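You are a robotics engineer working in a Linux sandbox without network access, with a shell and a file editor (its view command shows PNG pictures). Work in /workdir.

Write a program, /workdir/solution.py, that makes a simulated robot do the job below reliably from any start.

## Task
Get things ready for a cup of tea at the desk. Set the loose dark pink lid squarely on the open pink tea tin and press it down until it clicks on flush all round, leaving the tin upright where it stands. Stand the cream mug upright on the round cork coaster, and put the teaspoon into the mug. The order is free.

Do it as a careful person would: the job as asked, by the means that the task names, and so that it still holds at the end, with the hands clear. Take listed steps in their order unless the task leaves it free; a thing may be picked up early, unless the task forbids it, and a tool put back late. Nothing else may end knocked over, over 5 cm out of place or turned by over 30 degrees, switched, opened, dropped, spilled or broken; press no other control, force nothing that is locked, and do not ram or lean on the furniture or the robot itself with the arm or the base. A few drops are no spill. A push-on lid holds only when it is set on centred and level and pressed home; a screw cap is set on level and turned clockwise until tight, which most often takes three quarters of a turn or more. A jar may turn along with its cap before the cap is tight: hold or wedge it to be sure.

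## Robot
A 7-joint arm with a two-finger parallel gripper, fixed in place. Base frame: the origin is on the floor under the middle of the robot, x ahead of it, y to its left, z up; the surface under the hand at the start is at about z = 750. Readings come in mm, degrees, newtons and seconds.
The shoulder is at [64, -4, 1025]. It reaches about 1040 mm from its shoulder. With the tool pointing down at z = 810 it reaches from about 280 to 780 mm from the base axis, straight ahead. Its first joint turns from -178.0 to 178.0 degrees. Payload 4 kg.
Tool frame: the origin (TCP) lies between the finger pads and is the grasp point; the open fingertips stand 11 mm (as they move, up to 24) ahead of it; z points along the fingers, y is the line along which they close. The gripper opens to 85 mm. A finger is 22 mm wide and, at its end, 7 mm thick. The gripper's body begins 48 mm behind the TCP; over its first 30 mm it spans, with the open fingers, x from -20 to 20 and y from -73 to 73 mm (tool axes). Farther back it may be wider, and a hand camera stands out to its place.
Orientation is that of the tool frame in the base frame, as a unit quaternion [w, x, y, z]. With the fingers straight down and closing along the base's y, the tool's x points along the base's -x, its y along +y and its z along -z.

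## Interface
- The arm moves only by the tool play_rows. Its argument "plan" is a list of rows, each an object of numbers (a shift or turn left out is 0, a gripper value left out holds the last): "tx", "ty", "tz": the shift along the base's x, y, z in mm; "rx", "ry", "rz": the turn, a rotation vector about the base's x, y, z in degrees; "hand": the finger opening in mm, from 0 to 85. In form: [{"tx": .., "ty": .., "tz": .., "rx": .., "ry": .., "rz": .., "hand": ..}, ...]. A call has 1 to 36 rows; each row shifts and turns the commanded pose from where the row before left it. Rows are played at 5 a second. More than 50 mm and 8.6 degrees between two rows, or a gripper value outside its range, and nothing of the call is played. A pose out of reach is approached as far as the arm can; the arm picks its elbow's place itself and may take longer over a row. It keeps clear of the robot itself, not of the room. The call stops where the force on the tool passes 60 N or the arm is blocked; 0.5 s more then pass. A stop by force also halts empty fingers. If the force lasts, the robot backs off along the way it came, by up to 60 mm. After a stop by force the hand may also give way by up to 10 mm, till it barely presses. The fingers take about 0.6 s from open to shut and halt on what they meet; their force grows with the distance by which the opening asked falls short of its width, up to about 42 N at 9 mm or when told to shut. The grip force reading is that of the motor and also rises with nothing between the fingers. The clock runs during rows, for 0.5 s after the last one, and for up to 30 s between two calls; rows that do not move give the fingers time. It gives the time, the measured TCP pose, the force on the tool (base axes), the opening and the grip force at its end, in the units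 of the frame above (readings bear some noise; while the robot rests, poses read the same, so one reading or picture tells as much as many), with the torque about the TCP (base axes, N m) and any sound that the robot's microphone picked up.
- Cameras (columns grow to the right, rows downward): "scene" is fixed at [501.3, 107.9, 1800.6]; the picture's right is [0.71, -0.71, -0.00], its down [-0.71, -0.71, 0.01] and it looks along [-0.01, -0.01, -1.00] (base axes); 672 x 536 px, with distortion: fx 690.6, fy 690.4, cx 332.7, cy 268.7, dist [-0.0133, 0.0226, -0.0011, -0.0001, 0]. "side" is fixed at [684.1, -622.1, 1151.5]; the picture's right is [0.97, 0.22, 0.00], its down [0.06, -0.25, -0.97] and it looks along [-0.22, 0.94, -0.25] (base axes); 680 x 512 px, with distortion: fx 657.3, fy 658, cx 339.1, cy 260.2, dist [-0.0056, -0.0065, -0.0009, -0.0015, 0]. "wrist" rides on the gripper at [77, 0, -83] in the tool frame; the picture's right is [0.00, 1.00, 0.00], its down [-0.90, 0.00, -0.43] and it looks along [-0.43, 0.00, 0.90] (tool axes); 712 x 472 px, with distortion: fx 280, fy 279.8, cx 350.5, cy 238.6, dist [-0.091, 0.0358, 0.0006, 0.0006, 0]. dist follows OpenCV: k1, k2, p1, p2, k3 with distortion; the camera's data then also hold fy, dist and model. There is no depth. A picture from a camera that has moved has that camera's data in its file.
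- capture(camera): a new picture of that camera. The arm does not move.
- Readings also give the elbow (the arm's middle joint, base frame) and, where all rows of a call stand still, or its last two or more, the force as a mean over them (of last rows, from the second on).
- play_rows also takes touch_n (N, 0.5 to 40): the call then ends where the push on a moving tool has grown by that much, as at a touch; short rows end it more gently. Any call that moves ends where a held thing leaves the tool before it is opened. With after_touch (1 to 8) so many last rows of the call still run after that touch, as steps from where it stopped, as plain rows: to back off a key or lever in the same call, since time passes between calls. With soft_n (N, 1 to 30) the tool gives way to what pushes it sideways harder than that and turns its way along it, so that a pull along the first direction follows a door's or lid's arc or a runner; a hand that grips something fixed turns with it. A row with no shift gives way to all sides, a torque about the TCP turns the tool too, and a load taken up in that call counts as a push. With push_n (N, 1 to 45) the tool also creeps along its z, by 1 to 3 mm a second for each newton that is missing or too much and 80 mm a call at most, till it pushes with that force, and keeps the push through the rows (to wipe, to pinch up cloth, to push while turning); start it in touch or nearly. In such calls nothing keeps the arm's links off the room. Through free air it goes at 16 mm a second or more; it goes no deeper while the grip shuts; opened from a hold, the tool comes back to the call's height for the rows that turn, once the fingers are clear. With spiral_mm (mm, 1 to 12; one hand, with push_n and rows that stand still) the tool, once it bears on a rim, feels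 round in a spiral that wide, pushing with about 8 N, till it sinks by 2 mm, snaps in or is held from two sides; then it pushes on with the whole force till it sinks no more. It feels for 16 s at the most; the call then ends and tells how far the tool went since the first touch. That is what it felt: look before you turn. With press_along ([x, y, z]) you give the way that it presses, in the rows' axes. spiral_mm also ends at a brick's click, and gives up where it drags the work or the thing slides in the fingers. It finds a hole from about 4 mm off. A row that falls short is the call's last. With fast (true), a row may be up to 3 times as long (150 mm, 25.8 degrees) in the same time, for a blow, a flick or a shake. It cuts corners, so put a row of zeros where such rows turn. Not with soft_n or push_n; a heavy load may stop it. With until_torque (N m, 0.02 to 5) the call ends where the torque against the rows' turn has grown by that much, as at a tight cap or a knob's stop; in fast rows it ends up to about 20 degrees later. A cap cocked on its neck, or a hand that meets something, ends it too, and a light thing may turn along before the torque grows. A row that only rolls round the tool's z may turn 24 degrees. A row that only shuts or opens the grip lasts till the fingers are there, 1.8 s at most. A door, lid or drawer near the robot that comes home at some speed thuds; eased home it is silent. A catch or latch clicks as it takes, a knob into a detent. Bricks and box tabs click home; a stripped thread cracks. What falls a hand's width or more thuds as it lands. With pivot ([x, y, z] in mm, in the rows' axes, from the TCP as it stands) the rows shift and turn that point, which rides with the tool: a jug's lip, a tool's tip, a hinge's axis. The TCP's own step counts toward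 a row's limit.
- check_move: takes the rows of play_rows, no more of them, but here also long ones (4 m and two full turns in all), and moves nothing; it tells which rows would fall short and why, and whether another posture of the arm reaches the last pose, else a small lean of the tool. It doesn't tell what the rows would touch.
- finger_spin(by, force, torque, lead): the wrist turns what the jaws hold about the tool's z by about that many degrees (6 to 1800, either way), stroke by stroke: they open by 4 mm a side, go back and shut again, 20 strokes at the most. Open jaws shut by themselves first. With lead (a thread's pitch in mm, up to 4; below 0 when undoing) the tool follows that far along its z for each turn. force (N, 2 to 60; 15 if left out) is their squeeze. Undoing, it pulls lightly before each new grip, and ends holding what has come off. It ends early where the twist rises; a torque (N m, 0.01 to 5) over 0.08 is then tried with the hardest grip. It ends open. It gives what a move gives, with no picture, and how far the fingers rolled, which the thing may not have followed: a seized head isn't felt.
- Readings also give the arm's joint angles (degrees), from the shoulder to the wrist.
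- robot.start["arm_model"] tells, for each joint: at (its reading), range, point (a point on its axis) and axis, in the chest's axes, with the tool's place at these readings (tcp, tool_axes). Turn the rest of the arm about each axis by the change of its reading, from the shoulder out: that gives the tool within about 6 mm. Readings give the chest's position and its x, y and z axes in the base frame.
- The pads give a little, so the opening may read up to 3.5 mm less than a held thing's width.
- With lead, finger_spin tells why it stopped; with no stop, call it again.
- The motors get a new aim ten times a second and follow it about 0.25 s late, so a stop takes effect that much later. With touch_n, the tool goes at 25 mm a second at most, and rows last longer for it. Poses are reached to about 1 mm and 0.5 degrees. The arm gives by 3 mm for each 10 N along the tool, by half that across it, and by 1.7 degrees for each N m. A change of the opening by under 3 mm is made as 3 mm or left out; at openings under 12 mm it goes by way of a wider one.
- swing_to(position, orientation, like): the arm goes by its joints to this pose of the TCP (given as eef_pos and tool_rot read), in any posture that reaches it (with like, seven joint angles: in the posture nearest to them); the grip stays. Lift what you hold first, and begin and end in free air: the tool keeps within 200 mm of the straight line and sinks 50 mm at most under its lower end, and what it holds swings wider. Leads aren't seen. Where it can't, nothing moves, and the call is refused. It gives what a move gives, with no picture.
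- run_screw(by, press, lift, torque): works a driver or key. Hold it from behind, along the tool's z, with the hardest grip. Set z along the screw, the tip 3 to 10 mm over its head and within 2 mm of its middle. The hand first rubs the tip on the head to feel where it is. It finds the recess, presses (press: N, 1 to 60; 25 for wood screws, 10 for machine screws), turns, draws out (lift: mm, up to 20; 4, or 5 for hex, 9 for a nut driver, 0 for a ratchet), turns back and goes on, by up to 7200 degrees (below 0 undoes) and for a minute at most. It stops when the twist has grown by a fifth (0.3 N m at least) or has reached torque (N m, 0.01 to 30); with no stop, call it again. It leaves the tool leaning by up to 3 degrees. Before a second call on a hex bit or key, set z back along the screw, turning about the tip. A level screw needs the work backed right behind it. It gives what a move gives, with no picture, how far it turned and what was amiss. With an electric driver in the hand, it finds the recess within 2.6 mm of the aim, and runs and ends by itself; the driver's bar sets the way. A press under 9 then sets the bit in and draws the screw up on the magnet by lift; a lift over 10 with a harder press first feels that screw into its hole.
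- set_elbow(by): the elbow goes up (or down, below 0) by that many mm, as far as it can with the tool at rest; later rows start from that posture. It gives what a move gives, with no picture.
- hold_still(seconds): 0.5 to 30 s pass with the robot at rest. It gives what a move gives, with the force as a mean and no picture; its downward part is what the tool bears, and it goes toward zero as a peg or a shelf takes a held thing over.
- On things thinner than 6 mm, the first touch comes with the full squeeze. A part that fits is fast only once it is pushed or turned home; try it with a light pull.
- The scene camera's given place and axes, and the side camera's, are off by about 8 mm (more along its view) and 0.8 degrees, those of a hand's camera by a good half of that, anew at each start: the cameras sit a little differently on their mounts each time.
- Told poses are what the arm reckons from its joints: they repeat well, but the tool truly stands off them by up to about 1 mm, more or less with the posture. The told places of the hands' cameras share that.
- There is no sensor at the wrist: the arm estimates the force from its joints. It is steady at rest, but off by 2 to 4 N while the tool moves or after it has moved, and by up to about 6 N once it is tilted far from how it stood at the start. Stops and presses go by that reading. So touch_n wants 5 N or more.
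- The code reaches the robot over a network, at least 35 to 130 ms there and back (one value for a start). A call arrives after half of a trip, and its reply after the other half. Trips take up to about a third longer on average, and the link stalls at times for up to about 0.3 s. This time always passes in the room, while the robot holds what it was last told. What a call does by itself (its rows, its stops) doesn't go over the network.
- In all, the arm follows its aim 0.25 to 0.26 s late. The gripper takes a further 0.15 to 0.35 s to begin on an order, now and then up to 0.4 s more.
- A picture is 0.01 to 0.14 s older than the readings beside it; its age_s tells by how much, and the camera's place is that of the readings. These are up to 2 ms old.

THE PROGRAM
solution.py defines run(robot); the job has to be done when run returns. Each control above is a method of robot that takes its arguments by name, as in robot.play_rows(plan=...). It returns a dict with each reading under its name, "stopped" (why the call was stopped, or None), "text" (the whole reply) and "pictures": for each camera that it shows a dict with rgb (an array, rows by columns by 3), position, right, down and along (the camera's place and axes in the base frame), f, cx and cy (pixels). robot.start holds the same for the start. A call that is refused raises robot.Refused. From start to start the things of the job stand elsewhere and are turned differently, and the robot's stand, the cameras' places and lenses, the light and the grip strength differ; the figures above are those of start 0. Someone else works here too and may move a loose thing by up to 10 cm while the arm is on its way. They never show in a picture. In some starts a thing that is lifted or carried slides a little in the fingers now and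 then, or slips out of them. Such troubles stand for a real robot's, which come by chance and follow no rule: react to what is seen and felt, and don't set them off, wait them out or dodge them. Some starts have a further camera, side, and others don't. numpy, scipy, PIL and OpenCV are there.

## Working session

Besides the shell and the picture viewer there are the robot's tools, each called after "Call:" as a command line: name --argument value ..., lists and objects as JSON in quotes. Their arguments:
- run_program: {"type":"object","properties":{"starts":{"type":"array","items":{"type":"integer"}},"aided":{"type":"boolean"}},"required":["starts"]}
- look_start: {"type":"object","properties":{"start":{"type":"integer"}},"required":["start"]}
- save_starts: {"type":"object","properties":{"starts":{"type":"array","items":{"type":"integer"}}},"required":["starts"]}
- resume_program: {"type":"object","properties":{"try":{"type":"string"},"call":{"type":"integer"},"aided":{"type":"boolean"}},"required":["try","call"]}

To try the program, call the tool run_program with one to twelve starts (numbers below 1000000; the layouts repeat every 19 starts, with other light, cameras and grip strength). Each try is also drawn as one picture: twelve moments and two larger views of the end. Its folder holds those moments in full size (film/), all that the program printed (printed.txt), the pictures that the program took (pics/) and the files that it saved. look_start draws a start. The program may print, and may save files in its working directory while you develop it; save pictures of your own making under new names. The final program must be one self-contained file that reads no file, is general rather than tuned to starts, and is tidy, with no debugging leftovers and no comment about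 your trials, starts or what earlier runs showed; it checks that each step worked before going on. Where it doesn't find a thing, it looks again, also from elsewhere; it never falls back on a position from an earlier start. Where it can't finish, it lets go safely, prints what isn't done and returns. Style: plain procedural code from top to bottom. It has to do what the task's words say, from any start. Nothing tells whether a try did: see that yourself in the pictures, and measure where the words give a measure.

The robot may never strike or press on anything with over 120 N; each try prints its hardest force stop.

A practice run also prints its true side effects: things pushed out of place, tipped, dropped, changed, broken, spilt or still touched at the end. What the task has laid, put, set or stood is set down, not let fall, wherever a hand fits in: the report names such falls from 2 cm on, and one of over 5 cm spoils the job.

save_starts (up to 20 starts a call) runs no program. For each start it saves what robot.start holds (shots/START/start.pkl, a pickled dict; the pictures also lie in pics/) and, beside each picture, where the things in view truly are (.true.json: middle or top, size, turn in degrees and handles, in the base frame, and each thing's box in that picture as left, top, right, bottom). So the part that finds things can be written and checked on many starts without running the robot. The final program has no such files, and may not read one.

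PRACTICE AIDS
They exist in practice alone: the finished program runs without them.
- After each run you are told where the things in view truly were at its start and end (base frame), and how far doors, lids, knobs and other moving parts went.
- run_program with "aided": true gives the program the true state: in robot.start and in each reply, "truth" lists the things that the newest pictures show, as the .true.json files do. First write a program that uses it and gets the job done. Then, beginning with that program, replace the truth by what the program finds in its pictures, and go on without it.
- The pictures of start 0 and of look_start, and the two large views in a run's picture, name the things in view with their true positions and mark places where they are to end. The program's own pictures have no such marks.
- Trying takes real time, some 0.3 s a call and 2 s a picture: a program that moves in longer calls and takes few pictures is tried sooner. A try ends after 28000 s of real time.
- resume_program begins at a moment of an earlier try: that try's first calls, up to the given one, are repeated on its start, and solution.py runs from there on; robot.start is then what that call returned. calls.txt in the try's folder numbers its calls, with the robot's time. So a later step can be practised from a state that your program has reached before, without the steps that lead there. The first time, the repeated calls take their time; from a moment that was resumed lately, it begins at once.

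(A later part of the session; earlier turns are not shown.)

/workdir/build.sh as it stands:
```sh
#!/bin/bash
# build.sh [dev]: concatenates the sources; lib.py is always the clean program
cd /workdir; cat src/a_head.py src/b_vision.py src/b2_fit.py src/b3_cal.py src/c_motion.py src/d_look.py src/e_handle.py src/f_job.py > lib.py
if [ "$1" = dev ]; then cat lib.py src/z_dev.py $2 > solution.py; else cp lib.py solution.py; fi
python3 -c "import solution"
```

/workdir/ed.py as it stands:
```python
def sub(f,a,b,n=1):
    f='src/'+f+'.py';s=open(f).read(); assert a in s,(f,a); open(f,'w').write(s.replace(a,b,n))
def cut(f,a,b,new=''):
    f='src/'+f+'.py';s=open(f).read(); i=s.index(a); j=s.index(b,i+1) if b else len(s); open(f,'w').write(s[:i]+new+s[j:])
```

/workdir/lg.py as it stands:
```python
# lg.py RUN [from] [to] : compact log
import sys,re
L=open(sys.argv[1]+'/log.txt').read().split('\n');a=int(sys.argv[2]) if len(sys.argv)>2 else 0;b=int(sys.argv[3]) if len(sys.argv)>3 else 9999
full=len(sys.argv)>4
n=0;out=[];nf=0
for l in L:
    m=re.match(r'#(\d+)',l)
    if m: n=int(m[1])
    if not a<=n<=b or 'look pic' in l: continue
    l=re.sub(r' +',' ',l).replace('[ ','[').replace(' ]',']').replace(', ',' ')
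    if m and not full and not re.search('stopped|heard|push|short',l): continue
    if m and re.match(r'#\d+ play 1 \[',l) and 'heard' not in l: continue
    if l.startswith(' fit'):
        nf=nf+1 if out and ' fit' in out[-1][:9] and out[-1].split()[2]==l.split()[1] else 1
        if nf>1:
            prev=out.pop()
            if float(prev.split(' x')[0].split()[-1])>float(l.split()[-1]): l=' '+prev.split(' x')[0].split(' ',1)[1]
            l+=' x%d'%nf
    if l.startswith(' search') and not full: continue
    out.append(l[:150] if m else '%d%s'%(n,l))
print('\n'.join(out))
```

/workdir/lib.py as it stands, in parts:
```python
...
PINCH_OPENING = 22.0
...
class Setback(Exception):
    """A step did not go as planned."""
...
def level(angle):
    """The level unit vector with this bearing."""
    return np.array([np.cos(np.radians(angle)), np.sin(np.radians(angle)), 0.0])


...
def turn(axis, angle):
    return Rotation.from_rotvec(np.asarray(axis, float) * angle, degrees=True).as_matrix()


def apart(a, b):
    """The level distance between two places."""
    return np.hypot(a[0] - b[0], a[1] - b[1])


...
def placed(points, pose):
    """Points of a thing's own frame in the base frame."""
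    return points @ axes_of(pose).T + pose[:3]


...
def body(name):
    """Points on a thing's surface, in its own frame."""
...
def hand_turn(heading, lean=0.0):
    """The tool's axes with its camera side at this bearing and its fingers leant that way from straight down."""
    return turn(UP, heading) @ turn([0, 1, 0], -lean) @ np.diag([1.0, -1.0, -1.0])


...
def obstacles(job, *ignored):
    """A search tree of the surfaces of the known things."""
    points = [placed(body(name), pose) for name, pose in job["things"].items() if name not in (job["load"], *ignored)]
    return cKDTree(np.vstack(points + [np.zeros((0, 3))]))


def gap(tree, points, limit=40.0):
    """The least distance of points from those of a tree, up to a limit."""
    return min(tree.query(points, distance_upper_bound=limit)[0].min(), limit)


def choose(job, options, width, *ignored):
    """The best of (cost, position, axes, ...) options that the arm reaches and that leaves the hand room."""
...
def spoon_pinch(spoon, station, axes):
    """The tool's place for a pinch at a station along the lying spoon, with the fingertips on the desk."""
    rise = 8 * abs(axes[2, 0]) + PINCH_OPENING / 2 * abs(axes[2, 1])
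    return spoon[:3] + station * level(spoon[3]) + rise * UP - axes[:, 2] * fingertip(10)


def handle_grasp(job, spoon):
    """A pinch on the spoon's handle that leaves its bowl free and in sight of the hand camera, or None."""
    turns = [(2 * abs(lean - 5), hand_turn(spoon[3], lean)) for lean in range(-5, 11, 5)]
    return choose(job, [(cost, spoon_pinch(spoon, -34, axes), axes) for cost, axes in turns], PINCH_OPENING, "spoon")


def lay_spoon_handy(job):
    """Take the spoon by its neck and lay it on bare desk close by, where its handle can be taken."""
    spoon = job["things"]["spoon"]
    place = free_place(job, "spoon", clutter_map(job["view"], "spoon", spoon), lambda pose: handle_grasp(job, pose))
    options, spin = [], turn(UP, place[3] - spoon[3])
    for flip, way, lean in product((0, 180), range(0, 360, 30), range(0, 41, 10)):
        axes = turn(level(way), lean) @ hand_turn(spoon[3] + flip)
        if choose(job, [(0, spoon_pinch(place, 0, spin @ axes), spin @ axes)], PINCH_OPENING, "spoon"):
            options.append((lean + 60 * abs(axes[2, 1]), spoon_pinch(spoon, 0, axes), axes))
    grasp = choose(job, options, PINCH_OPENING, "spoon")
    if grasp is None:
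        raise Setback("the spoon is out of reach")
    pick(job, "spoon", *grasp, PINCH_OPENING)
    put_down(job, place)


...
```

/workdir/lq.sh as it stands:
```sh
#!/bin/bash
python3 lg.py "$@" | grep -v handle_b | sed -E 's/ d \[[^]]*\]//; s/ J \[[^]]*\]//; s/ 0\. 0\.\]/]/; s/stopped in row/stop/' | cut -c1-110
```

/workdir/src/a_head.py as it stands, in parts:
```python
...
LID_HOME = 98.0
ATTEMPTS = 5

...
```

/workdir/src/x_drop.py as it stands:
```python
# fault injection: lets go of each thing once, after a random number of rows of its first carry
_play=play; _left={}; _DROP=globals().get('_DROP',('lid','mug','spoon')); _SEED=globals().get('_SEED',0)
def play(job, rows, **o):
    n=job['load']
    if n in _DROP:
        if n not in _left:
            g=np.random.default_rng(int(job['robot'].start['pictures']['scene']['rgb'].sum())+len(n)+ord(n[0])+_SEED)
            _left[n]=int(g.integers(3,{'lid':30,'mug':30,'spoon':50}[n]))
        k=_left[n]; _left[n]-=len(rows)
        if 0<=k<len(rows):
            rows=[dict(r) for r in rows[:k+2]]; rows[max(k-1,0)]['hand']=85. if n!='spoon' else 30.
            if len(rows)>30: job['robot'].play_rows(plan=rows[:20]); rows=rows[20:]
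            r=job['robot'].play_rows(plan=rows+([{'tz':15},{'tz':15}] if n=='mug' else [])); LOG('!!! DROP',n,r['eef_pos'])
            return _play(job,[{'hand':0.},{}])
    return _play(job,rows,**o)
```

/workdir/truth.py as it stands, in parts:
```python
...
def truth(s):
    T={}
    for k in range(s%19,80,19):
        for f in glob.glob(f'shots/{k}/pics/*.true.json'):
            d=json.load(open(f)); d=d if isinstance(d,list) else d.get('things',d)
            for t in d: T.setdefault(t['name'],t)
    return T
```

Call:
run_program --starts '[1,8,10,11,12]'

```text
start 1: the program ran to its end; ended at 397 s after 250 calls; force stops 0; side effects: none; picture: runs/019_start1/film.png
truly, at the start (base frame, mm): tea tin middle [322.0, 358.0, 806.0], turned 11.0 degrees; mug middle [760.0, 112.0, 797.0], turned 83.0 degrees; coaster middle [541.0, 171.0, 753.0], turned 70.0 degrees; teaspoon middle [207.0, 695.0, 757.0], turned 150.0 degrees
truly, at the end (base frame, mm): tea tin middle [322.0, 357.0, 806.0], turned 12.0 degrees; mug middle [537.0, 154.0, 803.0], turned -113.0 degrees; coaster middle [541.0, 170.0, 753.0], turned 70.0 degrees; teaspoon middle [540.0, 181.0, 822.0], turned -82.0 degrees; lid middle [322.0, 357.0, 857.0], turned -78.0 degrees; wide desk drawer key middle [445.0, 213.0, 685.0], turned to -0.0 degrees (shut 0.0, open 90.0); pen middle [693.0, 410.0, 755.0], turned 35.0 degrees; mouse battery cover middle [630.0, 484.0, 777.0], turned -37.0 degrees; memory stick middle [536.0, 518.0, 754.0], turned 25.0 degrees; notebook cover middle [814.0, 346.0, 767.0], turned to -0.0 degrees (shut 0.0, open 170.0); leather notebook middle [812.0, 348.0, 758.0], turned -49.0 degrees; mouse middle [643.0, 502.0, 759.0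], turned -37.0 degrees
truly, parts that move: small desk drawer key turns from 0 (shut) to 90 (open) degrees: -0 at the start, -0 to -0 on the way, -0 at the end; small desk drawer slides from 0 (shut) to 340 (open) mm: 0 at the start, 0 to 0 on the way, 0 at the end; notebook cover turns from 0 (shut) to 170 (open) degrees: -0 at the start, -0 to -0 on the way, -0 at the end; wide desk drawer key turns from 0 (shut) to 90 (open) degrees: -0 at the start, -0 to -0 on the way, -0 at the end; right mouse button slides from 0 (shut) to 1 (open) mm: -0 at the start, -0 to -0 on the way, -0 at the end; scroll wheel turns from 0 (shut) to 360 (open) degrees: 0 at the start, 0 to 0 on the way, 0 at the end; left mouse button slides from 0 (shut) to 1 (open) mm: -0 at the start, -0 to -0 on the way, -0 at the end; wide desk drawer slides from 0 (shut) to 340 (open) mm: 0 at the start, 0 to 0 on the way, 0 at the end
Setback: the lid slipped out of the fingers
Setback: the mug slipped out of the fingers
Setback: the spoon slipped out of the fingers
Setback: the fingers missed the spoon
All is ready for tea.

start 8: the program ran to its end; ended at 362 s after 235 calls; force stops 0; side effects: none; picture: runs/019_start8/film.png
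truly, at the start (base frame, mm): tea tin middle [443.0, 360.0, 806.0], turned 129.0 degrees; mug middle [745.0, 41.0, 797.0], turned 97.0 degrees; coaster middle [587.0, 238.0, 753.0], turned -149.0 degrees; teaspoon middle [305.0, 445.0, 757.0], turned -23.0 degrees
truly, at the end (base frame, mm): tea tin middle [443.0, 362.0, 806.0], turned 129.0 degrees; mug middle [581.0, 223.0, 803.0], turned -109.0 degrees; coaster middle [587.0, 238.0, 753.0], turned -149.0 degrees; teaspoon middle [526.0, 408.0, 757.0], turned -53.0 degrees; lid middle [443.0, 362.0, 857.0], turned -141.0 degrees; memory stick middle [607.0, 518.0, 754.0], turned 25.0 degrees; mouse battery cover middle [700.0, 484.0, 777.0], turned -37.0 degrees; eraser middle [600.0, 593.0, 755.0], turned -37.0 degrees; left mouse button middle [718.0, 531.0, 775.0], slid to -0.0 (shut 0.0, open 1.0); mouse middle [714.0, 502.0, 759.0], turned -37.0 degrees; scroll wheel middle [731.0, 525.0, 773.0], turned to 0.0 degrees (shut 0.0, open 360.0); right mouse button middle [740.0, 514.0, 775.0], slid to -0.0 (shut 0.0, open 1.0); pen middle [764.0, 410.0, 755.0], turned 35.0 degrees; wide desk drawer key middle [516.0, 213.0, 685.0], turned to -0.0 degrees (shut 0.0, open 90.0)
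truly, parts that move: small desk drawer slides from 0 (shut) to 340 (open) mm: 0 at the start, 0 to 0 on the way, 0 at the end; wide desk drawer key turns from 0 (shut) to 90 (open) degrees: -0 at the start, -0 to -0 on the way, -0 at the end; small desk drawer key turns from 0 (shut) to 90 (open) degrees: -0 at the start, -0 to -0 on the way, -0 at the end; notebook cover turns from 0 (shut) to 170 (open) degrees: -0 at the start, -0 to -0 on the way, -0 at the end; right mouse button slides from 0 (shut) to 1 (open) mm: -0 at the start, -0 to -0 on the way, -0 at the end; left mouse button slides from 0 (shut) to 1 (open) mm: -0 at the start, -0 to -0 on the way, -0 at the end; scroll wheel turns from 0 (shut) to 360 (open) degrees: 0 at the start, 0 to 0 on the way, 0 at the end; wide desk drawer slides from 0 (shut) to 340 (open) mm: 0 at the start, 0 to 0 on the way, 0 at the end
Setback: the lid slipped out of the fingers
Setback: the mug slipped out of the fingers
Setback: the spoon is no longer where it was
Setback: the spoon slipped out of the fingers
Setback: the spoon slipped out of the fingers
Setback: the spoon is out of reach
Setback: the spoon is out of reach
Not done: the spoon in the mug.

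start 10: the program ran to its end; ended at 322 s after 201 calls; force stops 0; side effects: none; picture: runs/019_start10/film.png
truly, at the start (base frame, mm): tea tin middle [454.0, 331.0, 806.0], turned 64.0 degrees; mug middle [889.0, 37.0, 797.0], turned -35.0 degrees; coaster middle [620.0, 84.0, 753.0], turned 126.0 degrees; teaspoon middle [138.0, 561.0, 757.0], turned -19.0 degrees; lid middle [382.0, 453.0, 759.0], turned -45.0 degrees
truly, at the end (base frame, mm): tea tin middle [455.0, 331.0, 806.0], turned 64.0 degrees; mug middle [615.0, 66.0, 803.0], turned -104.0 degrees; coaster middle [620.0, 84.0, 753.0], turned 126.0 degrees; teaspoon middle [623.0, 96.0, 823.0], turned -70.0 degrees; lid middle [455.0, 331.0, 857.0], turned 64.0 degrees; wide desk drawer key middle [480.0, 177.0, 685.0], turned to -0.0 degrees (shut 0.0, open 90.0); pen middle [728.0, 375.0, 755.0], turned 35.0 degrees; small desk drawer middle [796.0, 75.0, 638.0], slid to 0.0 (shut 0.0, open 340.0); notebook cover middle [849.0, 311.0, 767.0], turned to -0.0 degrees (shut 0.0, open 170.0); small desk drawer key middle [792.0, -134.0, 685.0], turned to -0.0 degrees (shut 0.0, open 90.0); leather notebook middle [848.0, 312.0, 758.0], turned -49.0 degrees; mouse battery cover middle [665.0, 449.0, 777.0], turned -37.0 degrees
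truly, parts that move: small desk drawer key turns from 0 (shut) to 90 (open) degrees: -0 at the start, -0 to -0 on the way, -0 at the end; small desk drawer slides from 0 (shut) to 340 (open) mm: 0 at the start, 0 to 0 on the way, 0 at the end; wide desk drawer key turns from 0 (shut) to 90 (open) degrees: -0 at the start, -0 to -0 on the way, -0 at the end; notebook cover turns from 0 (shut) to 170 (open) degrees: -0 at the start, -0 to -0 on the way, -0 at the end; right mouse button slides from 0 (shut) to 1 (open) mm: -0 at the start, -0 to -0 on the way, -0 at the end; scroll wheel turns from 0 (shut) to 360 (open) degrees: 0 at the start, 0 to 0 on the way, 0 at the end; left mouse button slides from 0 (shut) to 1 (open) mm: -0 at the start, -0 to -0 on the way, -0 at the end; wide desk drawer slides from 0 (shut) to 340 (open) mm: 0 at the start, 0 to 0 on the way, 0 at the end
Setback: the lid slipped out of the fingers
Setback: the mug slipped out of the fingers
Setback: the spoon slipped out of the fingers
All is ready for tea.

start 11: the program ran to its end; ended at 323 s after 212 calls; force stops 0; side effects: none; picture: runs/019_start11/film.png
truly, at the start (base frame, mm): tea tin middle [557.0, 359.0, 806.0], turned 117.0 degrees; mug middle [790.0, -58.0, 797.0], turned -35.0 degrees; coaster middle [554.0, 172.0, 753.0], turned -7.0 degrees; teaspoon middle [421.0, 555.0, 757.0], turned 41.0 degrees
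truly, at the end (base frame, mm): tea tin middle [559.0, 358.0, 806.0], turned 118.0 degrees; mug middle [568.0, 187.0, 803.0], turned 50.0 degrees; coaster middle [554.0, 172.0, 753.0], turned -7.0 degrees; teaspoon middle [556.0, 186.0, 822.0], turned -61.0 degrees; lid middle [559.0, 358.0, 857.0], turned -62.0 degrees; wide desk drawer key middle [516.0, 142.0, 685.0], turned to -0.0 degrees (shut 0.0, open 90.0); memory stick middle [607.0, 447.0, 754.0], turned 25.0 degrees; pen middle [764.0, 340.0, 755.0], turned 35.0 degrees; mouse battery cover middle [700.0, 414.0, 777.0], turned -37.0 degrees; mouse middle [714.0, 432.0, 759.0], turned -37.0 degrees; right mouse button middle [740.0, 443.0, 775.0], slid to -0.0 (shut 0.0, open 1.0); left mouse button middle [718.0, 460.0, 775.0], slid to -0.0 (shut 0.0, open 1.0); scroll wheel middle [731.0, 454.0, 773.0], turned to 0.0 degrees (shut 0.0, open 360.0); eraser middle [600.0, 522.0, 755.0], turned -37.0 degrees
truly, parts that move: small desk drawer key turns from 0 (shut) to 90 (open) degrees: -0 at the start, -0 to -0 on the way, -0 at the end; wide desk drawer key turns from 0 (shut) to 90 (open) degrees: -0 at the start, -0 to -0 on the way, -0 at the end; small desk drawer slides from 0 (shut) to 340 (open) mm: 0 at the start, 0 to 0 on the way, 0 at the end; notebook cover turns from 0 (shut) to 170 (open) degrees: -0 at the start, -0 to -0 on the way, -0 at the end; right mouse button slides from 0 (shut) to 1 (open) mm: -0 at the start, -0 to -0 on the way, -0 at the end; scroll wheel turns from 0 (shut) to 360 (open) degrees: 0 at the start, 0 to 0 on the way, 0 at the end; left mouse button slides from 0 (shut) to 1 (open) mm: -0 at the start, -0 to -0 on the way, -0 at the end; wide desk drawer slides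 from 0 (shut) to 340 (open) mm: 0 at the start, 0 to 0 on the way, 0 at the end
Setback: the lid slipped out of the fingers
Setback: the mug is no longer where it was
Setback: the mug slipped out of the fingers
Setback: the spoon slipped out of the fingers
All is ready for tea.

start 12: the program ran to its end; ended at 373 s after 232 calls; force stops 0; side effects: none; picture: runs/019_start12/film.png
truly, at the start (base frame, mm): tea tin middle [553.0, 364.0, 806.0], turned -77.0 degrees; mug middle [803.0, -34.0, 797.0], turned -19.0 degrees; coaster middle [601.0, 187.0, 753.0], turned -103.0 degrees; teaspoon middle [198.0, 712.0, 757.0], turned 97.0 degrees
truly, at the end (base frame, mm): tea tin middle [553.0, 364.0, 806.0], turned -78.0 degrees; mug middle [589.0, 202.0, 803.0], turned 129.0 degrees; coaster middle [601.0, 187.0, 753.0], turned -103.0 degrees; teaspoon middle [597.0, 205.0, 824.0], turned -80.0 degrees; lid middle [553.0, 364.0, 857.0], turned 12.0 degrees; wide desk drawer key middle [516.0, 213.0, 685.0], turned to -0.0 degrees (shut 0.0, open 90.0); pen middle [764.0, 410.0, 755.0], turned 35.0 degrees; mouse battery cover middle [700.0, 484.0, 777.0], turned -37.0 degrees; memory stick middle [607.0, 518.0, 754.0], turned 25.0 degrees; notebook cover middle [884.0, 346.0, 767.0], turned to -0.0 degrees (shut 0.0, open 170.0); mouse middle [714.0, 502.0, 759.0], turned -37.0 degrees; leather notebook middle [883.0, 348.0, 758.0], turned -49.0 degrees; right mouse button middle [740.0, 514.0, 775.0], slid to -0.0 (shut 0.0, open 1.0)
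truly, parts that move: small desk drawer key turns from 0 (shut) to 90 (open) degrees: -0 at the start, -0 to -0 on the way, -0 at the end; small desk drawer slides from 0 (shut) to 340 (open) mm: 0 at the start, 0 to 0 on the way, 0 at the end; wide desk drawer key turns from 0 (shut) to 90 (open) degrees: -0 at the start, -0 to -0 on the way, -0 at the end; notebook cover turns from 0 (shut) to 170 (open) degrees: -0 at the start, -0 to -0 on the way, -0 at the end; right mouse button slides from 0 (shut) to 1 (open) mm: -0 at the start, -0 to -0 on the way, -0 at the end; left mouse button slides from 0 (shut) to 1 (open) mm: -0 at the start, -0 to -0 on the way, -0 at the end; scroll wheel turns from 0 (shut) to 360 (open) degrees: 0 at the start, 0 to 0 on the way, 0 at the end; wide desk drawer slides from 0 (shut) to 340 (open) mm: 0 at the start, 0 to 0 on the way, 0 at the end
Setback: the lid slipped out of the fingers
Setback: the mug slipped out of the fingers
Setback: the fingers missed the spoon
Setback: the spoon slipped out of the fingers
All is ready for tea.
```

```bash
cd /workdir && for s in 12 1; do n=$(python3 lg.py runs/019_start$s | grep -m1 "missed the spoon" | grep -o '^[0-9]*'); ./lq.sh runs/019_start$s $((n-7)) $((n+17)) f | grep -v "^#.* play [15] [^{]" | cut -c1-100; echo; done;  n=$(python3 lg.py runs/019_start8 | grep "spoon slipped" | tail -1| grep -o '^[0-9]*'); ./lq.sh runs/019_start8 $((n-14)) $((n+12)) f | cut -c1-100
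```

```text
#164 play 2 [190.5 670.2 924.0] F [1.1 -3.2 -0.2] w 22.1
#165 play 6 [203.2 677.7 820.0] F [0.4 0.1 0.4] w 22.1
166 fit spoon [199.3 712.5 749.9 97.5] 0.83 x2
#168 play 3 [204.1 676.9 798.4] F [2.7 -2.1 1.0] w 22.1
#169 play 4 {'touch_n': 8} [204.1 677.4 780.9] F [2.2 -1.6 1.6] w 22.1
#170 play 9 {'touch_n': 6} [203.9 676.5 774.0] F [0.4 -1.8 1.9] w 22.1 stop 9: the force on the tool
#171 play 2 [204.5 676.4 774.0] F [1.2 -1.3 -0.8] w 0.0
171!!! SETBACK the fingers missed the spoon
#172 play 2 [204.6 676.5 774.3] F [1.8 -1.8 -0.4] w 16.0
#174 play 2 [204.1 676.3 839.1] F [2.1 -1.1 -1.0] w 85.1
#175 play 24 [551.3 169.4 923.9] F [-0.8 0.4 1.5] w 85.1
176 search mug 0.94 [601.3 184.3 0.] 0.20 [488.8 172.3 0.]
176 fit mug [600.4 187. 755.1 0.] 0.99 x4
176 bar_in_mug 0.028
#178 play 23 [189.0 670.4 922.7] F [2.1 -2.8 -0.3] w 85.1
179 search spoon 0.76 [178.5 764.9 96.] 0.35 [157.5 530.9 148.]
179 fit spoon [180.2 760.6 751.6 97.4] 0.90 x4
#181 play 4 [173.4 716.8 923.9] F [2.4 -3.9 -0.5] w 85.1
182 search spoon 0.66 [177.6 764.4 96.] 0.32 [75.6 615.9 296.]
182 fit spoon [180.4 760.3 749.7 97.3] 0.85 x4
#184 play 2 [173.6 716.6 924.0] F [2.4 -3.8 -0.6] w 22.4
#185 play 6 [185.2 723.2 820.4] F [0.8 -2.3 -0.2] w 22.4
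186 fit spoon [180.8 759.7 750. 97.3] 0.84 x2
#188 play 3 [185.1 722.5 800.2] F [1.6 -1.6 1.8] w 22.4

#203 play 2 [371.9 499.8 924.2] F [0.9 -0.3 -0.3] w 22.5
#204 play 7 [395.1 500.8 818.8] F [0.5 0.0 0.1] w 22.5
205 fit spoon [396.2 536.4 750. 87.8] 0.80 x2
#207 play 2 [394.1 500.3 799.6] F [0.7 -1.0 0.5] w 22.5
#208 play 4 {'touch_n': 8} [395.4 500.3 780.6] F [0.7 -0.7 0.3] w 22.5
#209 play 9 {'touch_n': 6} [395.2 500.7 774.8] F [0.6 0.3 1.1] w 22.5 stop 9: the force on the tool 
#210 play 2 [395.3 500.6 774.7] F [0.9 0.3 0.3] w 0.0
210!!! SETBACK the fingers missed the spoon
#211 play 2 [395.4 500.6 775.0] F [1.3 -0.5 0.9] w 16.0
#213 play 2 [394.5 500.0 840.1] F [1.1 -0.7 -0.2] w 84.8
#214 play 15 [493.8 153.0 923.0] F [1.8 0.1 -0.7] w 84.8
215 search mug 0.92 [545.8 168. 0.] 0.21 [443.8 156. 0.]
215 fit mug [543.8 170.3 755.6 0.] 1.00 x4
215 bar_in_mug 0.028
#217 play 15 [372.4 500.4 924.7] F [0.7 -0.2 -1.7] w 84.8
218 search spoon 0.75 [340.7 524.1 100.] 0.30 [219.2 395.1 304.]
218 fit spoon [339.9 523.3 756. 100.2] 0.71 x4
221 search spoon 0.78 [339.2 524.9 100.] 0.29 [340.7 430.4 264.]
221 fit spoon [339.4 522.7 750. 99.2] 0.80 x4
#223 play 2 [314.2 475.6 923.1] F [1.8 -1.2 -0.4] w 21.5
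#224 play 8 [344.9 489.1 818.4] F [-0.3 -0.7 0.2] w 21.5
225 fit spoon [340.6 522. 750. 98.8] 0.64 x2
#227 play 2 [344.9 488.2 798.7] F [0.6 -0.3 -0.1] w 21.5

#197 play 2 [347.3 464.5 924.1] F [0.6 -0.9 1.6] w 22.1
#198 play 18 [339.2 531.2 820.5] F [1.4 -0.7 0.5] w 22.1
199 fit spoon [364.9 507.4 751.4 -45.7] 0.76 x2
#201 play 3 [339.4 533.9 799.9] F [0.6 -0.3 0.8] w 22.1
#202 play 4 {'touch_n': 8} [340.1 533.0 780.2] F [0.8 -1.2 1.3] w 22.1
#203 play 9 {'touch_n': 6} [340.9 532.7 775.3] F [0.6 -1.2 1.4] w 22.1 stop 9: the force on the tool
#204 play 2 [340.9 532.7 775.6] F [0.4 -2.0 2.0] w 8.3
204 set_hold spoon [32.6 0.2 28.6] [5. 0.1 0.2]
#205 play 4 [338.7 533.6 814.7] F [1.4 0.3 -0.3] w 8.3
#206 play 22 [498.9 334.6 913.6] F [0.9 0.1 0.9] w 2.6
207 search mug 0.96 [586.5 239.6 0.] 0.10 [555. 307.1 0.]
207 fit mug [586.2 240.7 755.3 0.] 0.87 x4
207 bar_in_mug 0.109
#209 play 11 [558.7 279.4 956.4] F [0.9 0.6 -0.4] w 30.1
209!!! DROP spoon [558.7 279.4 956.4]
#210 play 2 [558.7 279.5 956.2] F [1.0 0.6 -0.6] w 0.0
#211 play 3 [558.7 279.4 956.1] F [0.8 0.7 -0.5] w 0.0
211!!! SETBACK the spoon slipped out of the fingers
#212 play 2 [558.7 279.5 956.1] F [1.1 0.5 -0.5] w 16.0
#213 play 5 [557.6 279.5 1020.9] F [-0.7 0.8 -0.7] w 16.0
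#214 play 2 [557.6 279.6 1021.0] F [-0.5 0.8 -0.8] w 85.1
#215 play 15 [537.6 217.7 923.3] F [0.5 0.4 1.2] w 85.1
216 search mug 0.91 [588. 236.6 0.] 0.20 [471. 209.6 0.]
216 fit mug [586.3 238.9 755.6 0.] 0.93 x4
216 bar_in_mug 0.045
#218 play 4 [530.5 255.2 923.8] F [-0.1 -0.4 0.5] w 85.1
219 search spoon 0.59 [526.3 409.4 308.] 0.40 [455.8 221.9 148.]
219 fit spoon [524.8 406.5 752.1 -53.1] 0.86 x4
#221 play 7 [491.0 378.7 923.7] F [0.5 -0.6 -0.3] w 85.1
222 search spoon 0.48 [524.8 406.6 308.] 0.41 [592.3 558.1 288.]
222 fit spoon [524.6 407.2 754.4 -53.3] 0.95 x4
222!!! SETBACK the spoon is out of reach
```

```bash
cd /workdir && cat > e1.py <<'EOF'
from ed import *
cut('f_job','''    for flip, way, lean in product((0, 180)''','''    grasp = choose(job, options, PINCH_OPENING, "spoon")
    if grasp is None:
        raise Setback("the spoon is out''','''    for station, flip, way, lean in product((0, -45), (0, 180), range(0, 360, 30), range(0, 41, 10)):
        axes = turn(level(way), lean) @ hand_turn(spoon[3] + flip)
        if choose(job, [(0, spoon_pinch(place, station, spin @ axes), spin @ axes)], PINCH_OPENING, "spoon"):
            options.append((lean + 60 * abs(axes[2, 1]) - station / 3, spoon_pinch(spoon, station, axes), axes))
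''')
sub('f_job','Take the spoon by its neck and lay it on bare desk close by, where its handle can be taken.','Take the spoon in any way that the arm can, and lay it close by where its handle is easy to take.')
EOF
python3 e1.py; ./build.sh dev src/x_drop.py; cat > t57.py <<'EOF'
import os,sys,time; os.environ['OMP_NUM_THREADS']='1'
import lib; from lib import *; from truth import truth
def J(things): return {"limits": np.array([[-175.0, 175.0], [-126.0, 126.0], [-175.0, 175.0], [2.0, 145.0], [-175.0, 175.0], [-117.0, 117.0], [-175.0, 175.0]]), "shoulder": np.array([60.0, 0.0, 1024.8]),"links": np.array([420.8, 314.4, 309.5]),"things":things,"load":None,"view":None}
lib.pick=lambda *a:None; lib.put_down=lambda *a:None; lib.sample=lambda v,p:(0,np.ones(1,bool))
g=np.random.default_rng(int(sys.argv[1])); R=[]
for k in range(70):
    s=g.choice([0,1,3,8,10,11,12,13,14,15,16,18]); T=truth(s); P=lambda n:np.r_[T[n]['centre'][:2],750,T[n]['yaw'],0,0]
    th={'tin':P('tea tin'),'coaster':P('coaster')}; th['mug']=th['coaster']+[0,0,6,0,0,0]; th['lid']=th['tin']+[0,0,98,0,0,0]
    job=J(th); ob=obstacles(job)
    while 1:
        u=g.random(); sp=P('teaspoon')*u+th['mug']*(1-u); sp[:2]+=g.normal(0,50,2); sp[2:4]=750,g.uniform(-180,180)
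        if gap(ob,placed(body('spoon'),sp))>5 and apart(sp,th['mug'])>55 and apart(sp,th['tin'])>45: break
    th['spoon']=sp; lib.clutter_map=lambda *a:cKDTree(ob.data[:,:2]); t=time.time()
    if handle_grasp(job,sp): R.append('h'); continue
    try: lay_spoon_handy(job); R.append('l%.0f'%(time.time()-t))
    except Setback as e: R.append('X'); print(s,str(e)[:20],round(apart(sp,th['tin'])),round(apart(sp,th['mug'])),round(time.time()-t))
print(*R)
EOF
(python3 t57.py 0 & python3 t57.py 1; wait)
```

```text
8 the spoon is out of  85 104 2
h h h l2 h h l1 l1 l1 h h l1 h h l2 h h h l1 h h l4 h h h h l1 h h h h l1 l1 h h l1 h h h h h X h h h l2 l2 l1 h h h l1 h h l1 l1 h h l2 h h l1 l2 l2 h h h h h h
13 the spoon is out of  101 72 2
11 the spoon is out of  170 87 1
8 the spoon is out of  77 125 3
h h h h l2 h h l1 l1 l1 h l2 h h h l1 h h h X h h h h l1 h l1 l1 l2 l2 h h h h h X h h h h l1 l1 h h l2 l1 h l1 l1 l1 h h X h h h h h h l1 l1 h h h l1 h h h h h
```

```bash
cd /workdir && sed -i 's/^ATTEMPTS = 5/ATTEMPTS = 6/' src/a_head.py && ./build.sh dev src/x_drop.py
```

```text
(no output)
```

Call:
run_program --starts '[21,23,24,25,26,28,32,36]'

```text
start 21: the program ran to its end; ended at 1765 s after 1099 calls; force stops 0; side effects: spare mug tipped; spare mug was dropped, not set down; mug was let fall 5 cm into its place; picture: runs/020_start21/film.png
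truly, at the start (base frame, mm): tea tin middle [281.0, 328.0, 806.0], turned -170.0 degrees; mug middle [779.0, -91.0, 797.0], turned 146.0 degrees; coaster middle [426.0, 217.0, 753.0], turned 94.0 degrees; teaspoon middle [471.0, 483.0, 757.0], turned 150.0 degrees; lid middle [382.0, 382.0, 759.0], turned -45.0 degrees
truly, at the end (base frame, mm): 
truly, parts that move: small desk drawer key turns from 0 (shut) to 90 (open) degrees: -0 at the start, -0 to -0 on the way, -0 at the end; small desk drawer slides from 0 (shut) to 340 (open) mm: 0 at the start, 0 to 0 on the way, 0 at the end; wide desk drawer key turns from 0 (shut) to 90 (open) degrees: -0 at the start, -0 to -0 on the way, -0 at the end; notebook cover turns from 0 (shut) to 170 (open) degrees: -0 at the start, -0 to -0 on the way, -0 at the end; right mouse button slides from 0 (shut) to 1 (open) mm: -0 at the start, -0 to -0 on the way, -0 at the end; scroll wheel turns from 0 (shut) to 360 (open) degrees: 0 at the start, 0 to 0 on the way, 0 at the end; left mouse button slides from 0 (shut) to 1 (open) mm: -0 at the start, -0 to -0 on the way, -0 at the end; wide desk drawer slides from 0 (shut) to 340 (open) mm: 0 at the start, 0 to 0 on the way, 0 at the end
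Setback: the lid slipped out of the fingers
Setback: there is no free place to lay the lid
Setback: there is no free place to lay the lid
Setback: there is no free place to lay the lid
Setback: there is no free place to lay the lid
Setback: there is no free place to lay the lid
Setback: the mug slipped out of the fingers
Setback: the mug is nowhere to be seen
Setback: the mug is nowhere to be seen
Setback: the mug is nowhere to be seen
Setback: the mug is nowhere to be seen
Setback: the mug is nowhere to be seen
Setback: the mug is nowhere to be seen
Setback: the mug is nowhere to be seen
Setback: the mug is nowhere to be seen
Setback: the mug is nowhere to be seen
Setback: the mug is nowhere to be seen
Setback: the mug is nowhere to be seen
Not done: the lid pressed onto the tin, the mug on the coaster, the spoon in the mug.

start 23: the program ran to its end; ended at 358 s after 220 calls; force stops 0; side effects: none; picture: runs/020_start23/film.png
truly, at the start (base frame, mm): tea tin middle [477.0, 281.0, 806.0], turned 118.0 degrees; mug middle [781.0, -96.0, 797.0], turned -152.0 degrees; coaster middle [709.0, 172.0, 753.0], turned -104.0 degrees; teaspoon middle [124.0, 619.0, 757.0], turned -50.0 degrees; lid middle [346.0, 488.0, 759.0], turned -45.0 degrees
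truly, at the end (base frame, mm): tea tin middle [476.0, 280.0, 806.0], turned 119.0 degrees; mug middle [724.0, 182.0, 803.0], turned 41.0 degrees; coaster middle [709.0, 172.0, 753.0], turned -104.0 degrees; teaspoon middle [707.0, 185.0, 823.0], turned -88.0 degrees; lid middle [476.0, 280.0, 857.0], turned 28.0 degrees; notebook cover middle [814.0, 346.0, 767.0], turned to -0.0 degrees (shut 0.0, open 170.0); leather notebook middle [812.0, 348.0, 758.0], turned -49.0 degrees; pen middle [693.0, 410.0, 755.0], turned 35.0 degrees; small desk drawer middle [760.0, 111.0, 638.0], slid to 0.0 (shut 0.0, open 340.0); phone middle [961.0, 170.0, 754.0], turned -51.0 degrees; wide desk drawer key middle [445.0, 213.0, 685.0], turned to -0.0 degrees (shut 0.0, open 90.0); mouse battery cover middle [630.0, 484.0, 777.0], turned -37.0 degrees; small desk drawer key middle [757.0, -99.0, 685.0], turned to -0.0 degrees (shut 0.0, open 90.0); right mouse button middle [670.0, 514.0, 775.0], slid to -0.0 (shut 0.0, open 1.0); mouse middle [643.0, 502.0, 759.0], turned -37.0 degrees; scroll wheel middle [660.0, 525.0, 773.0], turned to 0.0 degrees (shut 0.0, open 360.0)
truly, parts that move: small desk drawer key turns from 0 (shut) to 90 (open) degrees: -0 at the start, -0 to -0 on the way, -0 at the end; small desk drawer slides from 0 (shut) to 340 (open) mm: 0 at the start, 0 to 0 on the way, 0 at the end; notebook cover turns from 0 (shut) to 170 (open) degrees: -0 at the start, -0 to -0 on the way, -0 at the end; wide desk drawer key turns from 0 (shut) to 90 (open) degrees: -0 at the start, -0 to -0 on the way, -0 at the end; right mouse button slides from 0 (shut) to 1 (open) mm: -0 at the start, -0 to -0 on the way, -0 at the end; scroll wheel turns from 0 (shut) to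 360 (open) degrees: 0 at the start, 0 to 0 on the way, 0 at the end; left mouse button slides from 0 (shut) to 1 (open) mm: -0 at the start, -0 to -0 on the way, -0 at the end; wide desk drawer slides from 0 (shut) to 340 (open) mm: 0 at the start, 0 to 0 on the way, 0 at the end
Setback: the lid slipped out of the fingers
Setback: the mug slipped out of the fingers
Setback: the spoon slipped out of the fingers
All is ready for tea.

start 24: the program ran to its end; ended at 306 s after 204 calls; force stops 0; side effects: none; picture: runs/020_start24/film.png
truly, at the start (base frame, mm): tea tin middle [469.0, 425.0, 806.0], turned -174.0 degrees; mug middle [732.0, 73.0, 797.0], turned 10.0 degrees; coaster middle [452.0, 255.0, 753.0], turned 145.0 degrees; teaspoon middle [147.0, 651.0, 757.0], turned 168.0 degrees
truly, at the end (base frame, mm): tea tin middle [469.0, 426.0, 806.0], turned -174.0 degrees; mug middle [441.0, 272.0, 803.0], turned 125.0 degrees; coaster middle [452.0, 255.0, 753.0], turned 145.0 degrees; teaspoon middle [447.0, 270.0, 823.0], turned -42.0 degrees; lid middle [469.0, 426.0, 857.0], turned -174.0 degrees; wide desk drawer key middle [445.0, 213.0, 685.0], turned to -0.0 degrees (shut 0.0, open 90.0); memory stick middle [536.0, 518.0, 754.0], turned 25.0 degrees; mouse battery cover middle [630.0, 484.0, 777.0], turned -37.0 degrees; pen middle [693.0, 410.0, 755.0], turned 35.0 degrees; mouse middle [643.0, 502.0, 759.0], turned -37.0 degrees
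truly, parts that move: small desk drawer slides from 0 (shut) to 340 (open) mm: 0 at the start, 0 to 0 on the way, 0 at the end; small desk drawer key turns from 0 (shut) to 90 (open) degrees: -0 at the start, -0 to -0 on the way, -0 at the end; notebook cover turns from 0 (shut) to 170 (open) degrees: -0 at the start, -0 to -0 on the way, -0 at the end; wide desk drawer key turns from 0 (shut) to 90 (open) degrees: -0 at the start, -0 to -0 on the way, -0 at the end; right mouse button slides from 0 (shut) to 1 (open) mm: -0 at the start, -0 to -0 on the way, -0 at the end; left mouse button slides from 0 (shut) to 1 (open) mm: -0 at the start, -0 to -0 on the way, -0 at the end; scroll wheel turns from 0 (shut) to 360 (open) degrees: 0 at the start, 0 to 0 on the way, 0 at the end; wide desk drawer slides from 0 (shut) to 340 (open) mm: 0 at the start, 0 to 0 on the way, 0 at the end
Setback: the lid slipped out of the fingers
Setback: the mug slipped out of the fingers
Setback: the spoon slipped out of the fingers
All is ready for tea.

start 25: the program ran to its end; ended at 318 s after 208 calls; force stops 0; side effects: none; picture: runs/020_start25/film.png
truly, at the start (base frame, mm): tea tin middle [490.0, 272.0, 806.0], turned -163.0 degrees; mug middle [902.0, -70.0, 797.0], turned 25.0 degrees; coaster middle [583.0, 380.0, 753.0], turned -123.0 degrees; teaspoon middle [304.0, 453.0, 757.0], turned 32.0 degrees; lid middle [452.0, 453.0, 759.0], turned -45.0 degrees
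truly, at the end (base frame, mm): tea tin middle [491.0, 273.0, 806.0], turned -162.0 degrees; mug middle [577.0, 391.0, 803.0], turned 121.0 degrees; coaster middle [586.0, 378.0, 753.0], turned -122.0 degrees; teaspoon middle [600.0, 364.0, 823.0], turned 140.0 degrees; lid middle [491.0, 273.0, 857.0], turned -73.0 degrees; memory stick middle [642.0, 482.0, 754.0], turned 25.0 degrees; mouse battery cover middle [736.0, 449.0, 777.0], turned -37.0 degrees; eraser middle [635.0, 557.0, 755.0], turned -37.0 degrees; mouse middle [749.0, 467.0, 759.0], turned -37.0 degrees; left mouse button middle [753.0, 496.0, 775.0], slid to -0.0 (shut 0.0, open 1.0); scroll wheel middle [766.0, 489.0, 773.0], turned to 0.0 degrees (shut 0.0, open 360.0); right mouse button middle [776.0, 479.0, 775.0], slid to -0.0 (shut 0.0, open 1.0); pen middle [799.0, 375.0, 755.0], turned 35.0 degrees; wide desk drawer key middle [551.0, 178.0, 685.0], turned to -0.0 degrees (shut 0.0, open 90.0); notebook cover middle [920.0, 311.0, 767.0], turned to -0.0 degrees (shut 0.0, open 170.0); leather notebook middle [918.0, 312.0, 758.0], turned -49.0 degrees
truly, parts that move: small desk drawer key turns from 0 (shut) to 90 (open) degrees: -0 at the start, -0 to -0 on the way, -0 at the end; wide desk drawer key turns from 0 (shut) to 90 (open) degrees: -0 at the start, -0 to -0 on the way, -0 at the end; small desk drawer slides from 0 (shut) to 340 (open) mm: 0 at the start, 0 to 0 on the way, 0 at the end; notebook cover turns from 0 (shut) to 170 (open) degrees: -0 at the start, -0 to -0 on the way, -0 at the end; right mouse button slides from 0 (shut) to 1 (open) mm: -0 at the start, -0 to -0 on the way, -0 at the end; scroll wheel turns from 0 (shut) to 360 (open) degrees: 0 at the start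, 0 to 0 on the way, 0 at the end; left mouse button slides from 0 (shut) to 1 (open) mm: -0 at the start, -0 to -0 on the way, -0 at the end; wide desk drawer slides from 0 (shut) to 340 (open) mm: 0 at the start, 0 to 0 on the way, 0 at the end
Setback: the lid slipped out of the fingers
Setback: the mug slipped out of the fingers
Setback: the spoon slipped out of the fingers
All is ready for tea.

start 26: the program ran to its end; ended at 418 s after 275 calls; force stops 0; side effects: none; picture: runs/020_start26/film.png
truly, at the start (base frame, mm): tea tin middle [514.0, 334.0, 806.0], turned -138.0 degrees; mug middle [839.0, 21.0, 797.0], turned 171.0 degrees; coaster middle [666.0, 222.0, 753.0], turned -146.0 degrees; teaspoon middle [378.0, 515.0, 757.0], turned -120.0 degrees; wide desk drawer key middle [516.0, 142.0, 685.0], turned to -0.0 degrees (shut 0.0, open 90.0)
truly, at the end (base frame, mm): tea tin middle [516.0, 335.0, 806.0], turned -137.0 degrees; mug middle [663.0, 222.0, 803.0], turned -60.0 degrees; coaster middle [654.0, 237.0, 753.0], turned -148.0 degrees; teaspoon middle [653.0, 255.0, 825.0], turned -89.0 degrees; lid middle [516.0, 335.0, 857.0], turned -138.0 degrees; pen middle [764.0, 339.0, 755.0], turned 35.0 degrees; mouse battery cover middle [701.0, 413.0, 777.0], turned -37.0 degrees; memory stick middle [607.0, 447.0, 754.0], turned 25.0 degrees; wide desk drawer key middle [516.0, 142.0, 685.0], turned to -0.0 degrees (shut 0.0, open 90.0); mouse middle [714.0, 431.0, 759.0], turned -37.0 degrees; right mouse button middle [741.0, 443.0, 775.0], slid to -0.0 (shut 0.0, open 1.0); left mouse button middle [718.0, 460.0, 775.0], slid to -0.0 (shut 0.0, open 1.0); scroll wheel middle [731.0, 454.0, 773.0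], turned to 0.0 degrees (shut 0.0, open 360.0); notebook cover middle [884.0, 275.0, 767.0], turned to -0.0 degrees (shut 0.0, open 170.0); leather notebook middle [883.0, 277.0, 758.0], turned -49.0 degrees; eraser middle [600.0, 522.0, 755.0], turned -37.0 degrees
truly, parts that move: wide desk drawer key turns from 0 (shut) to 90 (open) degrees: -0 at the start, -0 to -0 on the way, -0 at the end; small desk drawer key turns from 0 (shut) to 90 (open) degrees: -0 at the start, -0 to -0 on the way, -0 at the end; small desk drawer slides from 0 (shut) to 340 (open) mm: 0 at the start, 0 to 0 on the way, 0 at the end; notebook cover turns from 0 (shut) to 170 (open) degrees: -0 at the start, -0 to -0 on the way, -0 at the end; right mouse button slides from 0 (shut) to 1 (open) mm: -0 at the start, -0 to -0 on the way, -0 at the end; scroll wheel turns from 0 (shut) to 360 (open) degrees: 0 at the start, 0 to 0 on the way, 0 at the end; left mouse button slides from 0 (shut) to 1 (open) mm: -0 at the start, -0 to -0 on the way, -0 at the end; wide desk drawer slides from 0 (shut) to 340 (open) mm: 0 at the start, 0 to 0 on the way, 0 at the end
Setback: the lid slipped out of the fingers
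Setback: the mug is no longer where it was
Setback: the mug slipped out of the fingers
Setback: the mug does not sit well between the fingers
Setback: the mug did not come to rest on the coaster
Setback: the spoon slipped out of the fingers
All is ready for tea.

start 28: the program ran to its end; ended at 811 s after 505 calls; force stops 0; side effects: none; picture: runs/020_start28/film.png
truly, at the start (base frame, mm): tea tin middle [417.0, 276.0, 806.0], turned 106.0 degrees; mug middle [822.0, -127.0, 797.0], turned 170.0 degrees; coaster middle [641.0, 225.0, 753.0], turned -88.0 degrees; teaspoon middle [444.0, 594.0, 757.0], turned -29.0 degrees; lid middle [382.0, 453.0, 759.0], turned -45.0 degrees
truly, at the end (base frame, mm): tea tin middle [425.0, 277.0, 806.0], turned 112.0 degrees; mug middle [654.0, 214.0, 803.0], turned -40.0 degrees; coaster middle [641.0, 225.0, 753.0], turned -88.0 degrees; teaspoon middle [638.0, 243.0, 823.0], turned -81.0 degrees; lid middle [425.0, 277.0, 857.0], turned -158.0 degrees; pen middle [728.0, 375.0, 755.0], turned 35.0 degrees; wide desk drawer key middle [480.0, 178.0, 685.0], turned to -0.0 degrees (shut 0.0, open 90.0); mouse battery cover middle [665.0, 449.0, 777.0], turned -37.0 degrees; notebook cover middle [849.0, 311.0, 767.0], turned to -0.0 degrees (shut 0.0, open 170.0); leather notebook middle [848.0, 312.0, 758.0], turned -49.0 degrees; mouse middle [679.0, 467.0, 759.0], turned -37.0 degrees; memory stick middle [572.0, 482.0, 754.0], turned 25.0 degrees; right mouse button middle [705.0, 479.0, 775.0], slid to -0.0 (shut 0.0, open 1.0); scroll wheel middle [696.0, 489.0, 773.0], turned to 0.0 degrees (shut 0.0, open 360.0); left mouse button middle [683.0, 496.0, 775.0], slid to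 -0.0 (shut 0.0, open 1.0); eraser middle [565.0, 557.0, 755.0], turned -37.0 degrees
truly, parts that move: small desk drawer key turns from 0 (shut) to 90 (open) degrees: -0 at the start, -0 to -0 on the way, -0 at the end; small desk drawer slides from 0 (shut) to 340 (open) mm: 0 at the start, 0 to 0 on the way, 0 at the end; wide desk drawer key turns from 0 (shut) to 90 (open) degrees: -0 at the start, -0 to -0 on the way, -0 at the end; notebook cover turns from 0 (shut) to 170 (open) degrees: -0 at the start, -0 to -0 on the way, -0 at the end; right mouse button slides from 0 (shut) to 1 (open) mm: -0 at the start, -0 to -0 on the way, -0 at the end; scroll wheel turns from 0 (shut) to 360 (open) degrees: 0 at the start, 0 to 0 on the way, 0 at the end; left mouse button slides from 0 (shut) to 1 (open) mm: -0 at the start, -0 to -0 on the way, -0 at the end; wide desk drawer slides from 0 (shut) to 340 (open) mm: 0 at the start, 0 to 0 on the way, 0 at the end
Setback: the lid slipped out of the fingers
Setback: the lid slipped out of the fingers
Setback: the lid lies upside down
Setback: the mug slipped out of the fingers
Setback: the spoon slipped out of the fingers
Setback: the spoon slipped out of the fingers
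All is ready for tea.

start 32: the program ran to its end; ended at 364 s after 225 calls; force stops 0; side effects: none; picture: runs/020_start32/film.png
truly, at the start (base frame, mm): tea tin middle [405.0, 350.0, 806.0], turned 126.0 degrees; mug middle [682.0, 68.0, 797.0], turned 133.0 degrees; coaster middle [516.0, 217.0, 753.0], turned -88.0 degrees; teaspoon middle [235.0, 638.0, 757.0], turned -60.0 degrees; lid middle [346.0, 488.0, 759.0], turned -45.0 degrees
truly, at the end (base frame, mm): tea tin middle [406.0, 350.0, 806.0], turned 126.0 degrees; mug middle [520.0, 203.0, 803.0], turned -80.0 degrees; coaster middle [516.0, 216.0, 753.0], turned -88.0 degrees; teaspoon middle [513.0, 237.0, 824.0], turned -81.0 degrees; lid middle [406.0, 350.0, 857.0], turned 126.0 degrees; wide desk drawer key middle [445.0, 213.0, 685.0], turned to -0.0 degrees (shut 0.0, open 90.0); pen middle [693.0, 410.0, 755.0], turned 35.0 degrees; mouse battery cover middle [630.0, 484.0, 777.0], turned -37.0 degrees; memory stick middle [536.0, 518.0, 754.0], turned 25.0 degrees; mouse middle [643.0, 502.0, 759.0], turned -37.0 degrees; right mouse button middle [670.0, 514.0, 775.0], slid to -0.0 (shut 0.0, open 1.0); left mouse button middle [647.0, 531.0, 775.0], slid to -0.0 (shut 0.0, open 1.0); notebook cover middle [814.0, 346.0, 767.0], turned to -0.0 degrees (shut 0.0, open 170.0); scroll wheel middle [660.0, 525.0, 773.0], turned to 0.0 degrees (shut 0.0, open 360.0); leather notebook middle [812.0, 348.0, 758.0], turned -49.0 degrees
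truly, parts that move: small desk drawer key turns from 0 (shut) to 90 (open) degrees: -0 at the start, -0 to -0 on the way, -0 at the end; small desk drawer slides from 0 (shut) to 340 (open) mm: 0 at the start, 0 to 0 on the way, 0 at the end; notebook cover turns from 0 (shut) to 170 (open) degrees: -0 at the start, -0 to -0 on the way, -0 at the end; wide desk drawer key turns from 0 (shut) to 90 (open) degrees: -0 at the start, -0 to -0 on the way, -0 at the end; right mouse button slides from 0 (shut) to 1 (open) mm: -0 at the start, -0 to -0 on the way, -0 at the end; scroll wheel turns from 0 (shut) to 360 (open) degrees: 0 at the start, 0 to 0 on the way, 0 at the end; left mouse button slides from 0 (shut) to 1 (open) mm: -0 at the start, -0 to -0 on the way, -0 at the end; wide desk drawer slides from 0 (shut) to 340 (open) mm: 0 at the start, 0 to 0 on the way, 0 at the end
Setback: the lid slipped out of the fingers
Setback: the mug slipped out of the fingers
Setback: the spoon slipped out of the fingers
Setback: the fingers missed the spoon
All is ready for tea.

start 36: the program ran to its end; ended at 395 s after 245 calls; force stops 0; side effects: none; picture: runs/020_start36/film.png
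truly, at the start (base frame, mm): tea tin middle [603.0, 154.0, 806.0], turned 92.0 degrees; mug middle [646.0, -340.0, 797.0], turned -102.0 degrees; coaster middle [524.0, 43.0, 753.0], turned 13.0 degrees; teaspoon middle [593.0, 441.0, 757.0], turned -167.0 degrees; lid middle [590.0, 350.0, 759.0], turned -90.0 degrees; wide desk drawer key middle [465.0, 86.0, 685.0], turned to -0.0 degrees (shut 0.0, open 90.0)
truly, at the end (base frame, mm): tea tin middle [603.0, 155.0, 806.0], turned 92.0 degrees; mug middle [525.0, 64.0, 803.0], turned 88.0 degrees; coaster middle [524.0, 43.0, 753.0], turned 13.0 degrees; teaspoon middle [589.0, 211.0, 757.0], turned 0.0 degrees; lid middle [603.0, 155.0, 857.0], turned 2.0 degrees; memory stick middle [745.0, 236.0, 754.0], turned -20.0 degrees; wide desk drawer key middle [465.0, 86.0, 685.0], turned to -0.0 degrees (shut 0.0, open 90.0); mouse battery cover middle [788.0, 147.0, 777.0], turned -82.0 degrees; eraser middle [794.0, 294.0, 755.0], turned -82.0 degrees; mouse middle [810.0, 150.0, 759.0], turned -82.0 degrees; left mouse button middle [833.0, 167.0, 775.0], slid to -0.0 (shut 0.0, open 1.0); pen middle [780.0, 50.0, 755.0], turned -10.0 degrees; right mouse button middle [837.0, 139.0, 775.0], slid to -0.0 (shut 0.0, open 1.0); wide desk drawer middle [611.0, 520.0, 636.0], slid to 0.0 (shut 0.0, open 340.0); notebook cover middle [820.0, -81.0, 767.0], turned to -0.0 degrees (shut 0.0, open 170.0); leather notebook middle [820.0, -79.0, 758.0], turned -94.0 degrees
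truly, parts that move: wide desk drawer key turns from 0 (shut) to 90 (open) degrees: -0 at the start, -0 to -0 on the way, -0 at the end; small desk drawer key turns from 0 (shut) to 90 (open) degrees: -0 at the start, -0 to -0 on the way, -0 at the end; notebook cover turns from 0 (shut) to 170 (open) degrees: -0 at the start, -0 to -0 on the way, -0 at the end; right mouse button slides from 0 (shut) to 1 (open) mm: -0 at the start, -0 to -0 on the way, -0 at the end; scroll wheel turns from 0 (shut) to 360 (open) degrees: 0 at the start, 0 to 0 on the way, 0 at the end; small desk drawer slides from 0 (shut) to 340 (open) mm: 0 at the start, 0 to 0 on the way, 0 at the end; left mouse button slides from 0 (shut) to 1 (open) mm: -0 at the start, -0 to -0 on the way, -0 at the end; wide desk drawer slides from 0 (shut) to 340 (open) mm: 0 at the start, 0 to 0 on the way, 0 at the end
Setback: the lid slipped out of the fingers
Setback: the mug slipped out of the fingers
Setback: the spoon slipped out of the fingers
Setback: the spoon is no longer where it was
Setback: the spoon is no longer where it was
Setback: the fingers missed the spoon
Setback: the fingers missed the spoon
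Setback: the fingers missed the spoon
Not done: the spoon in the mug.
```

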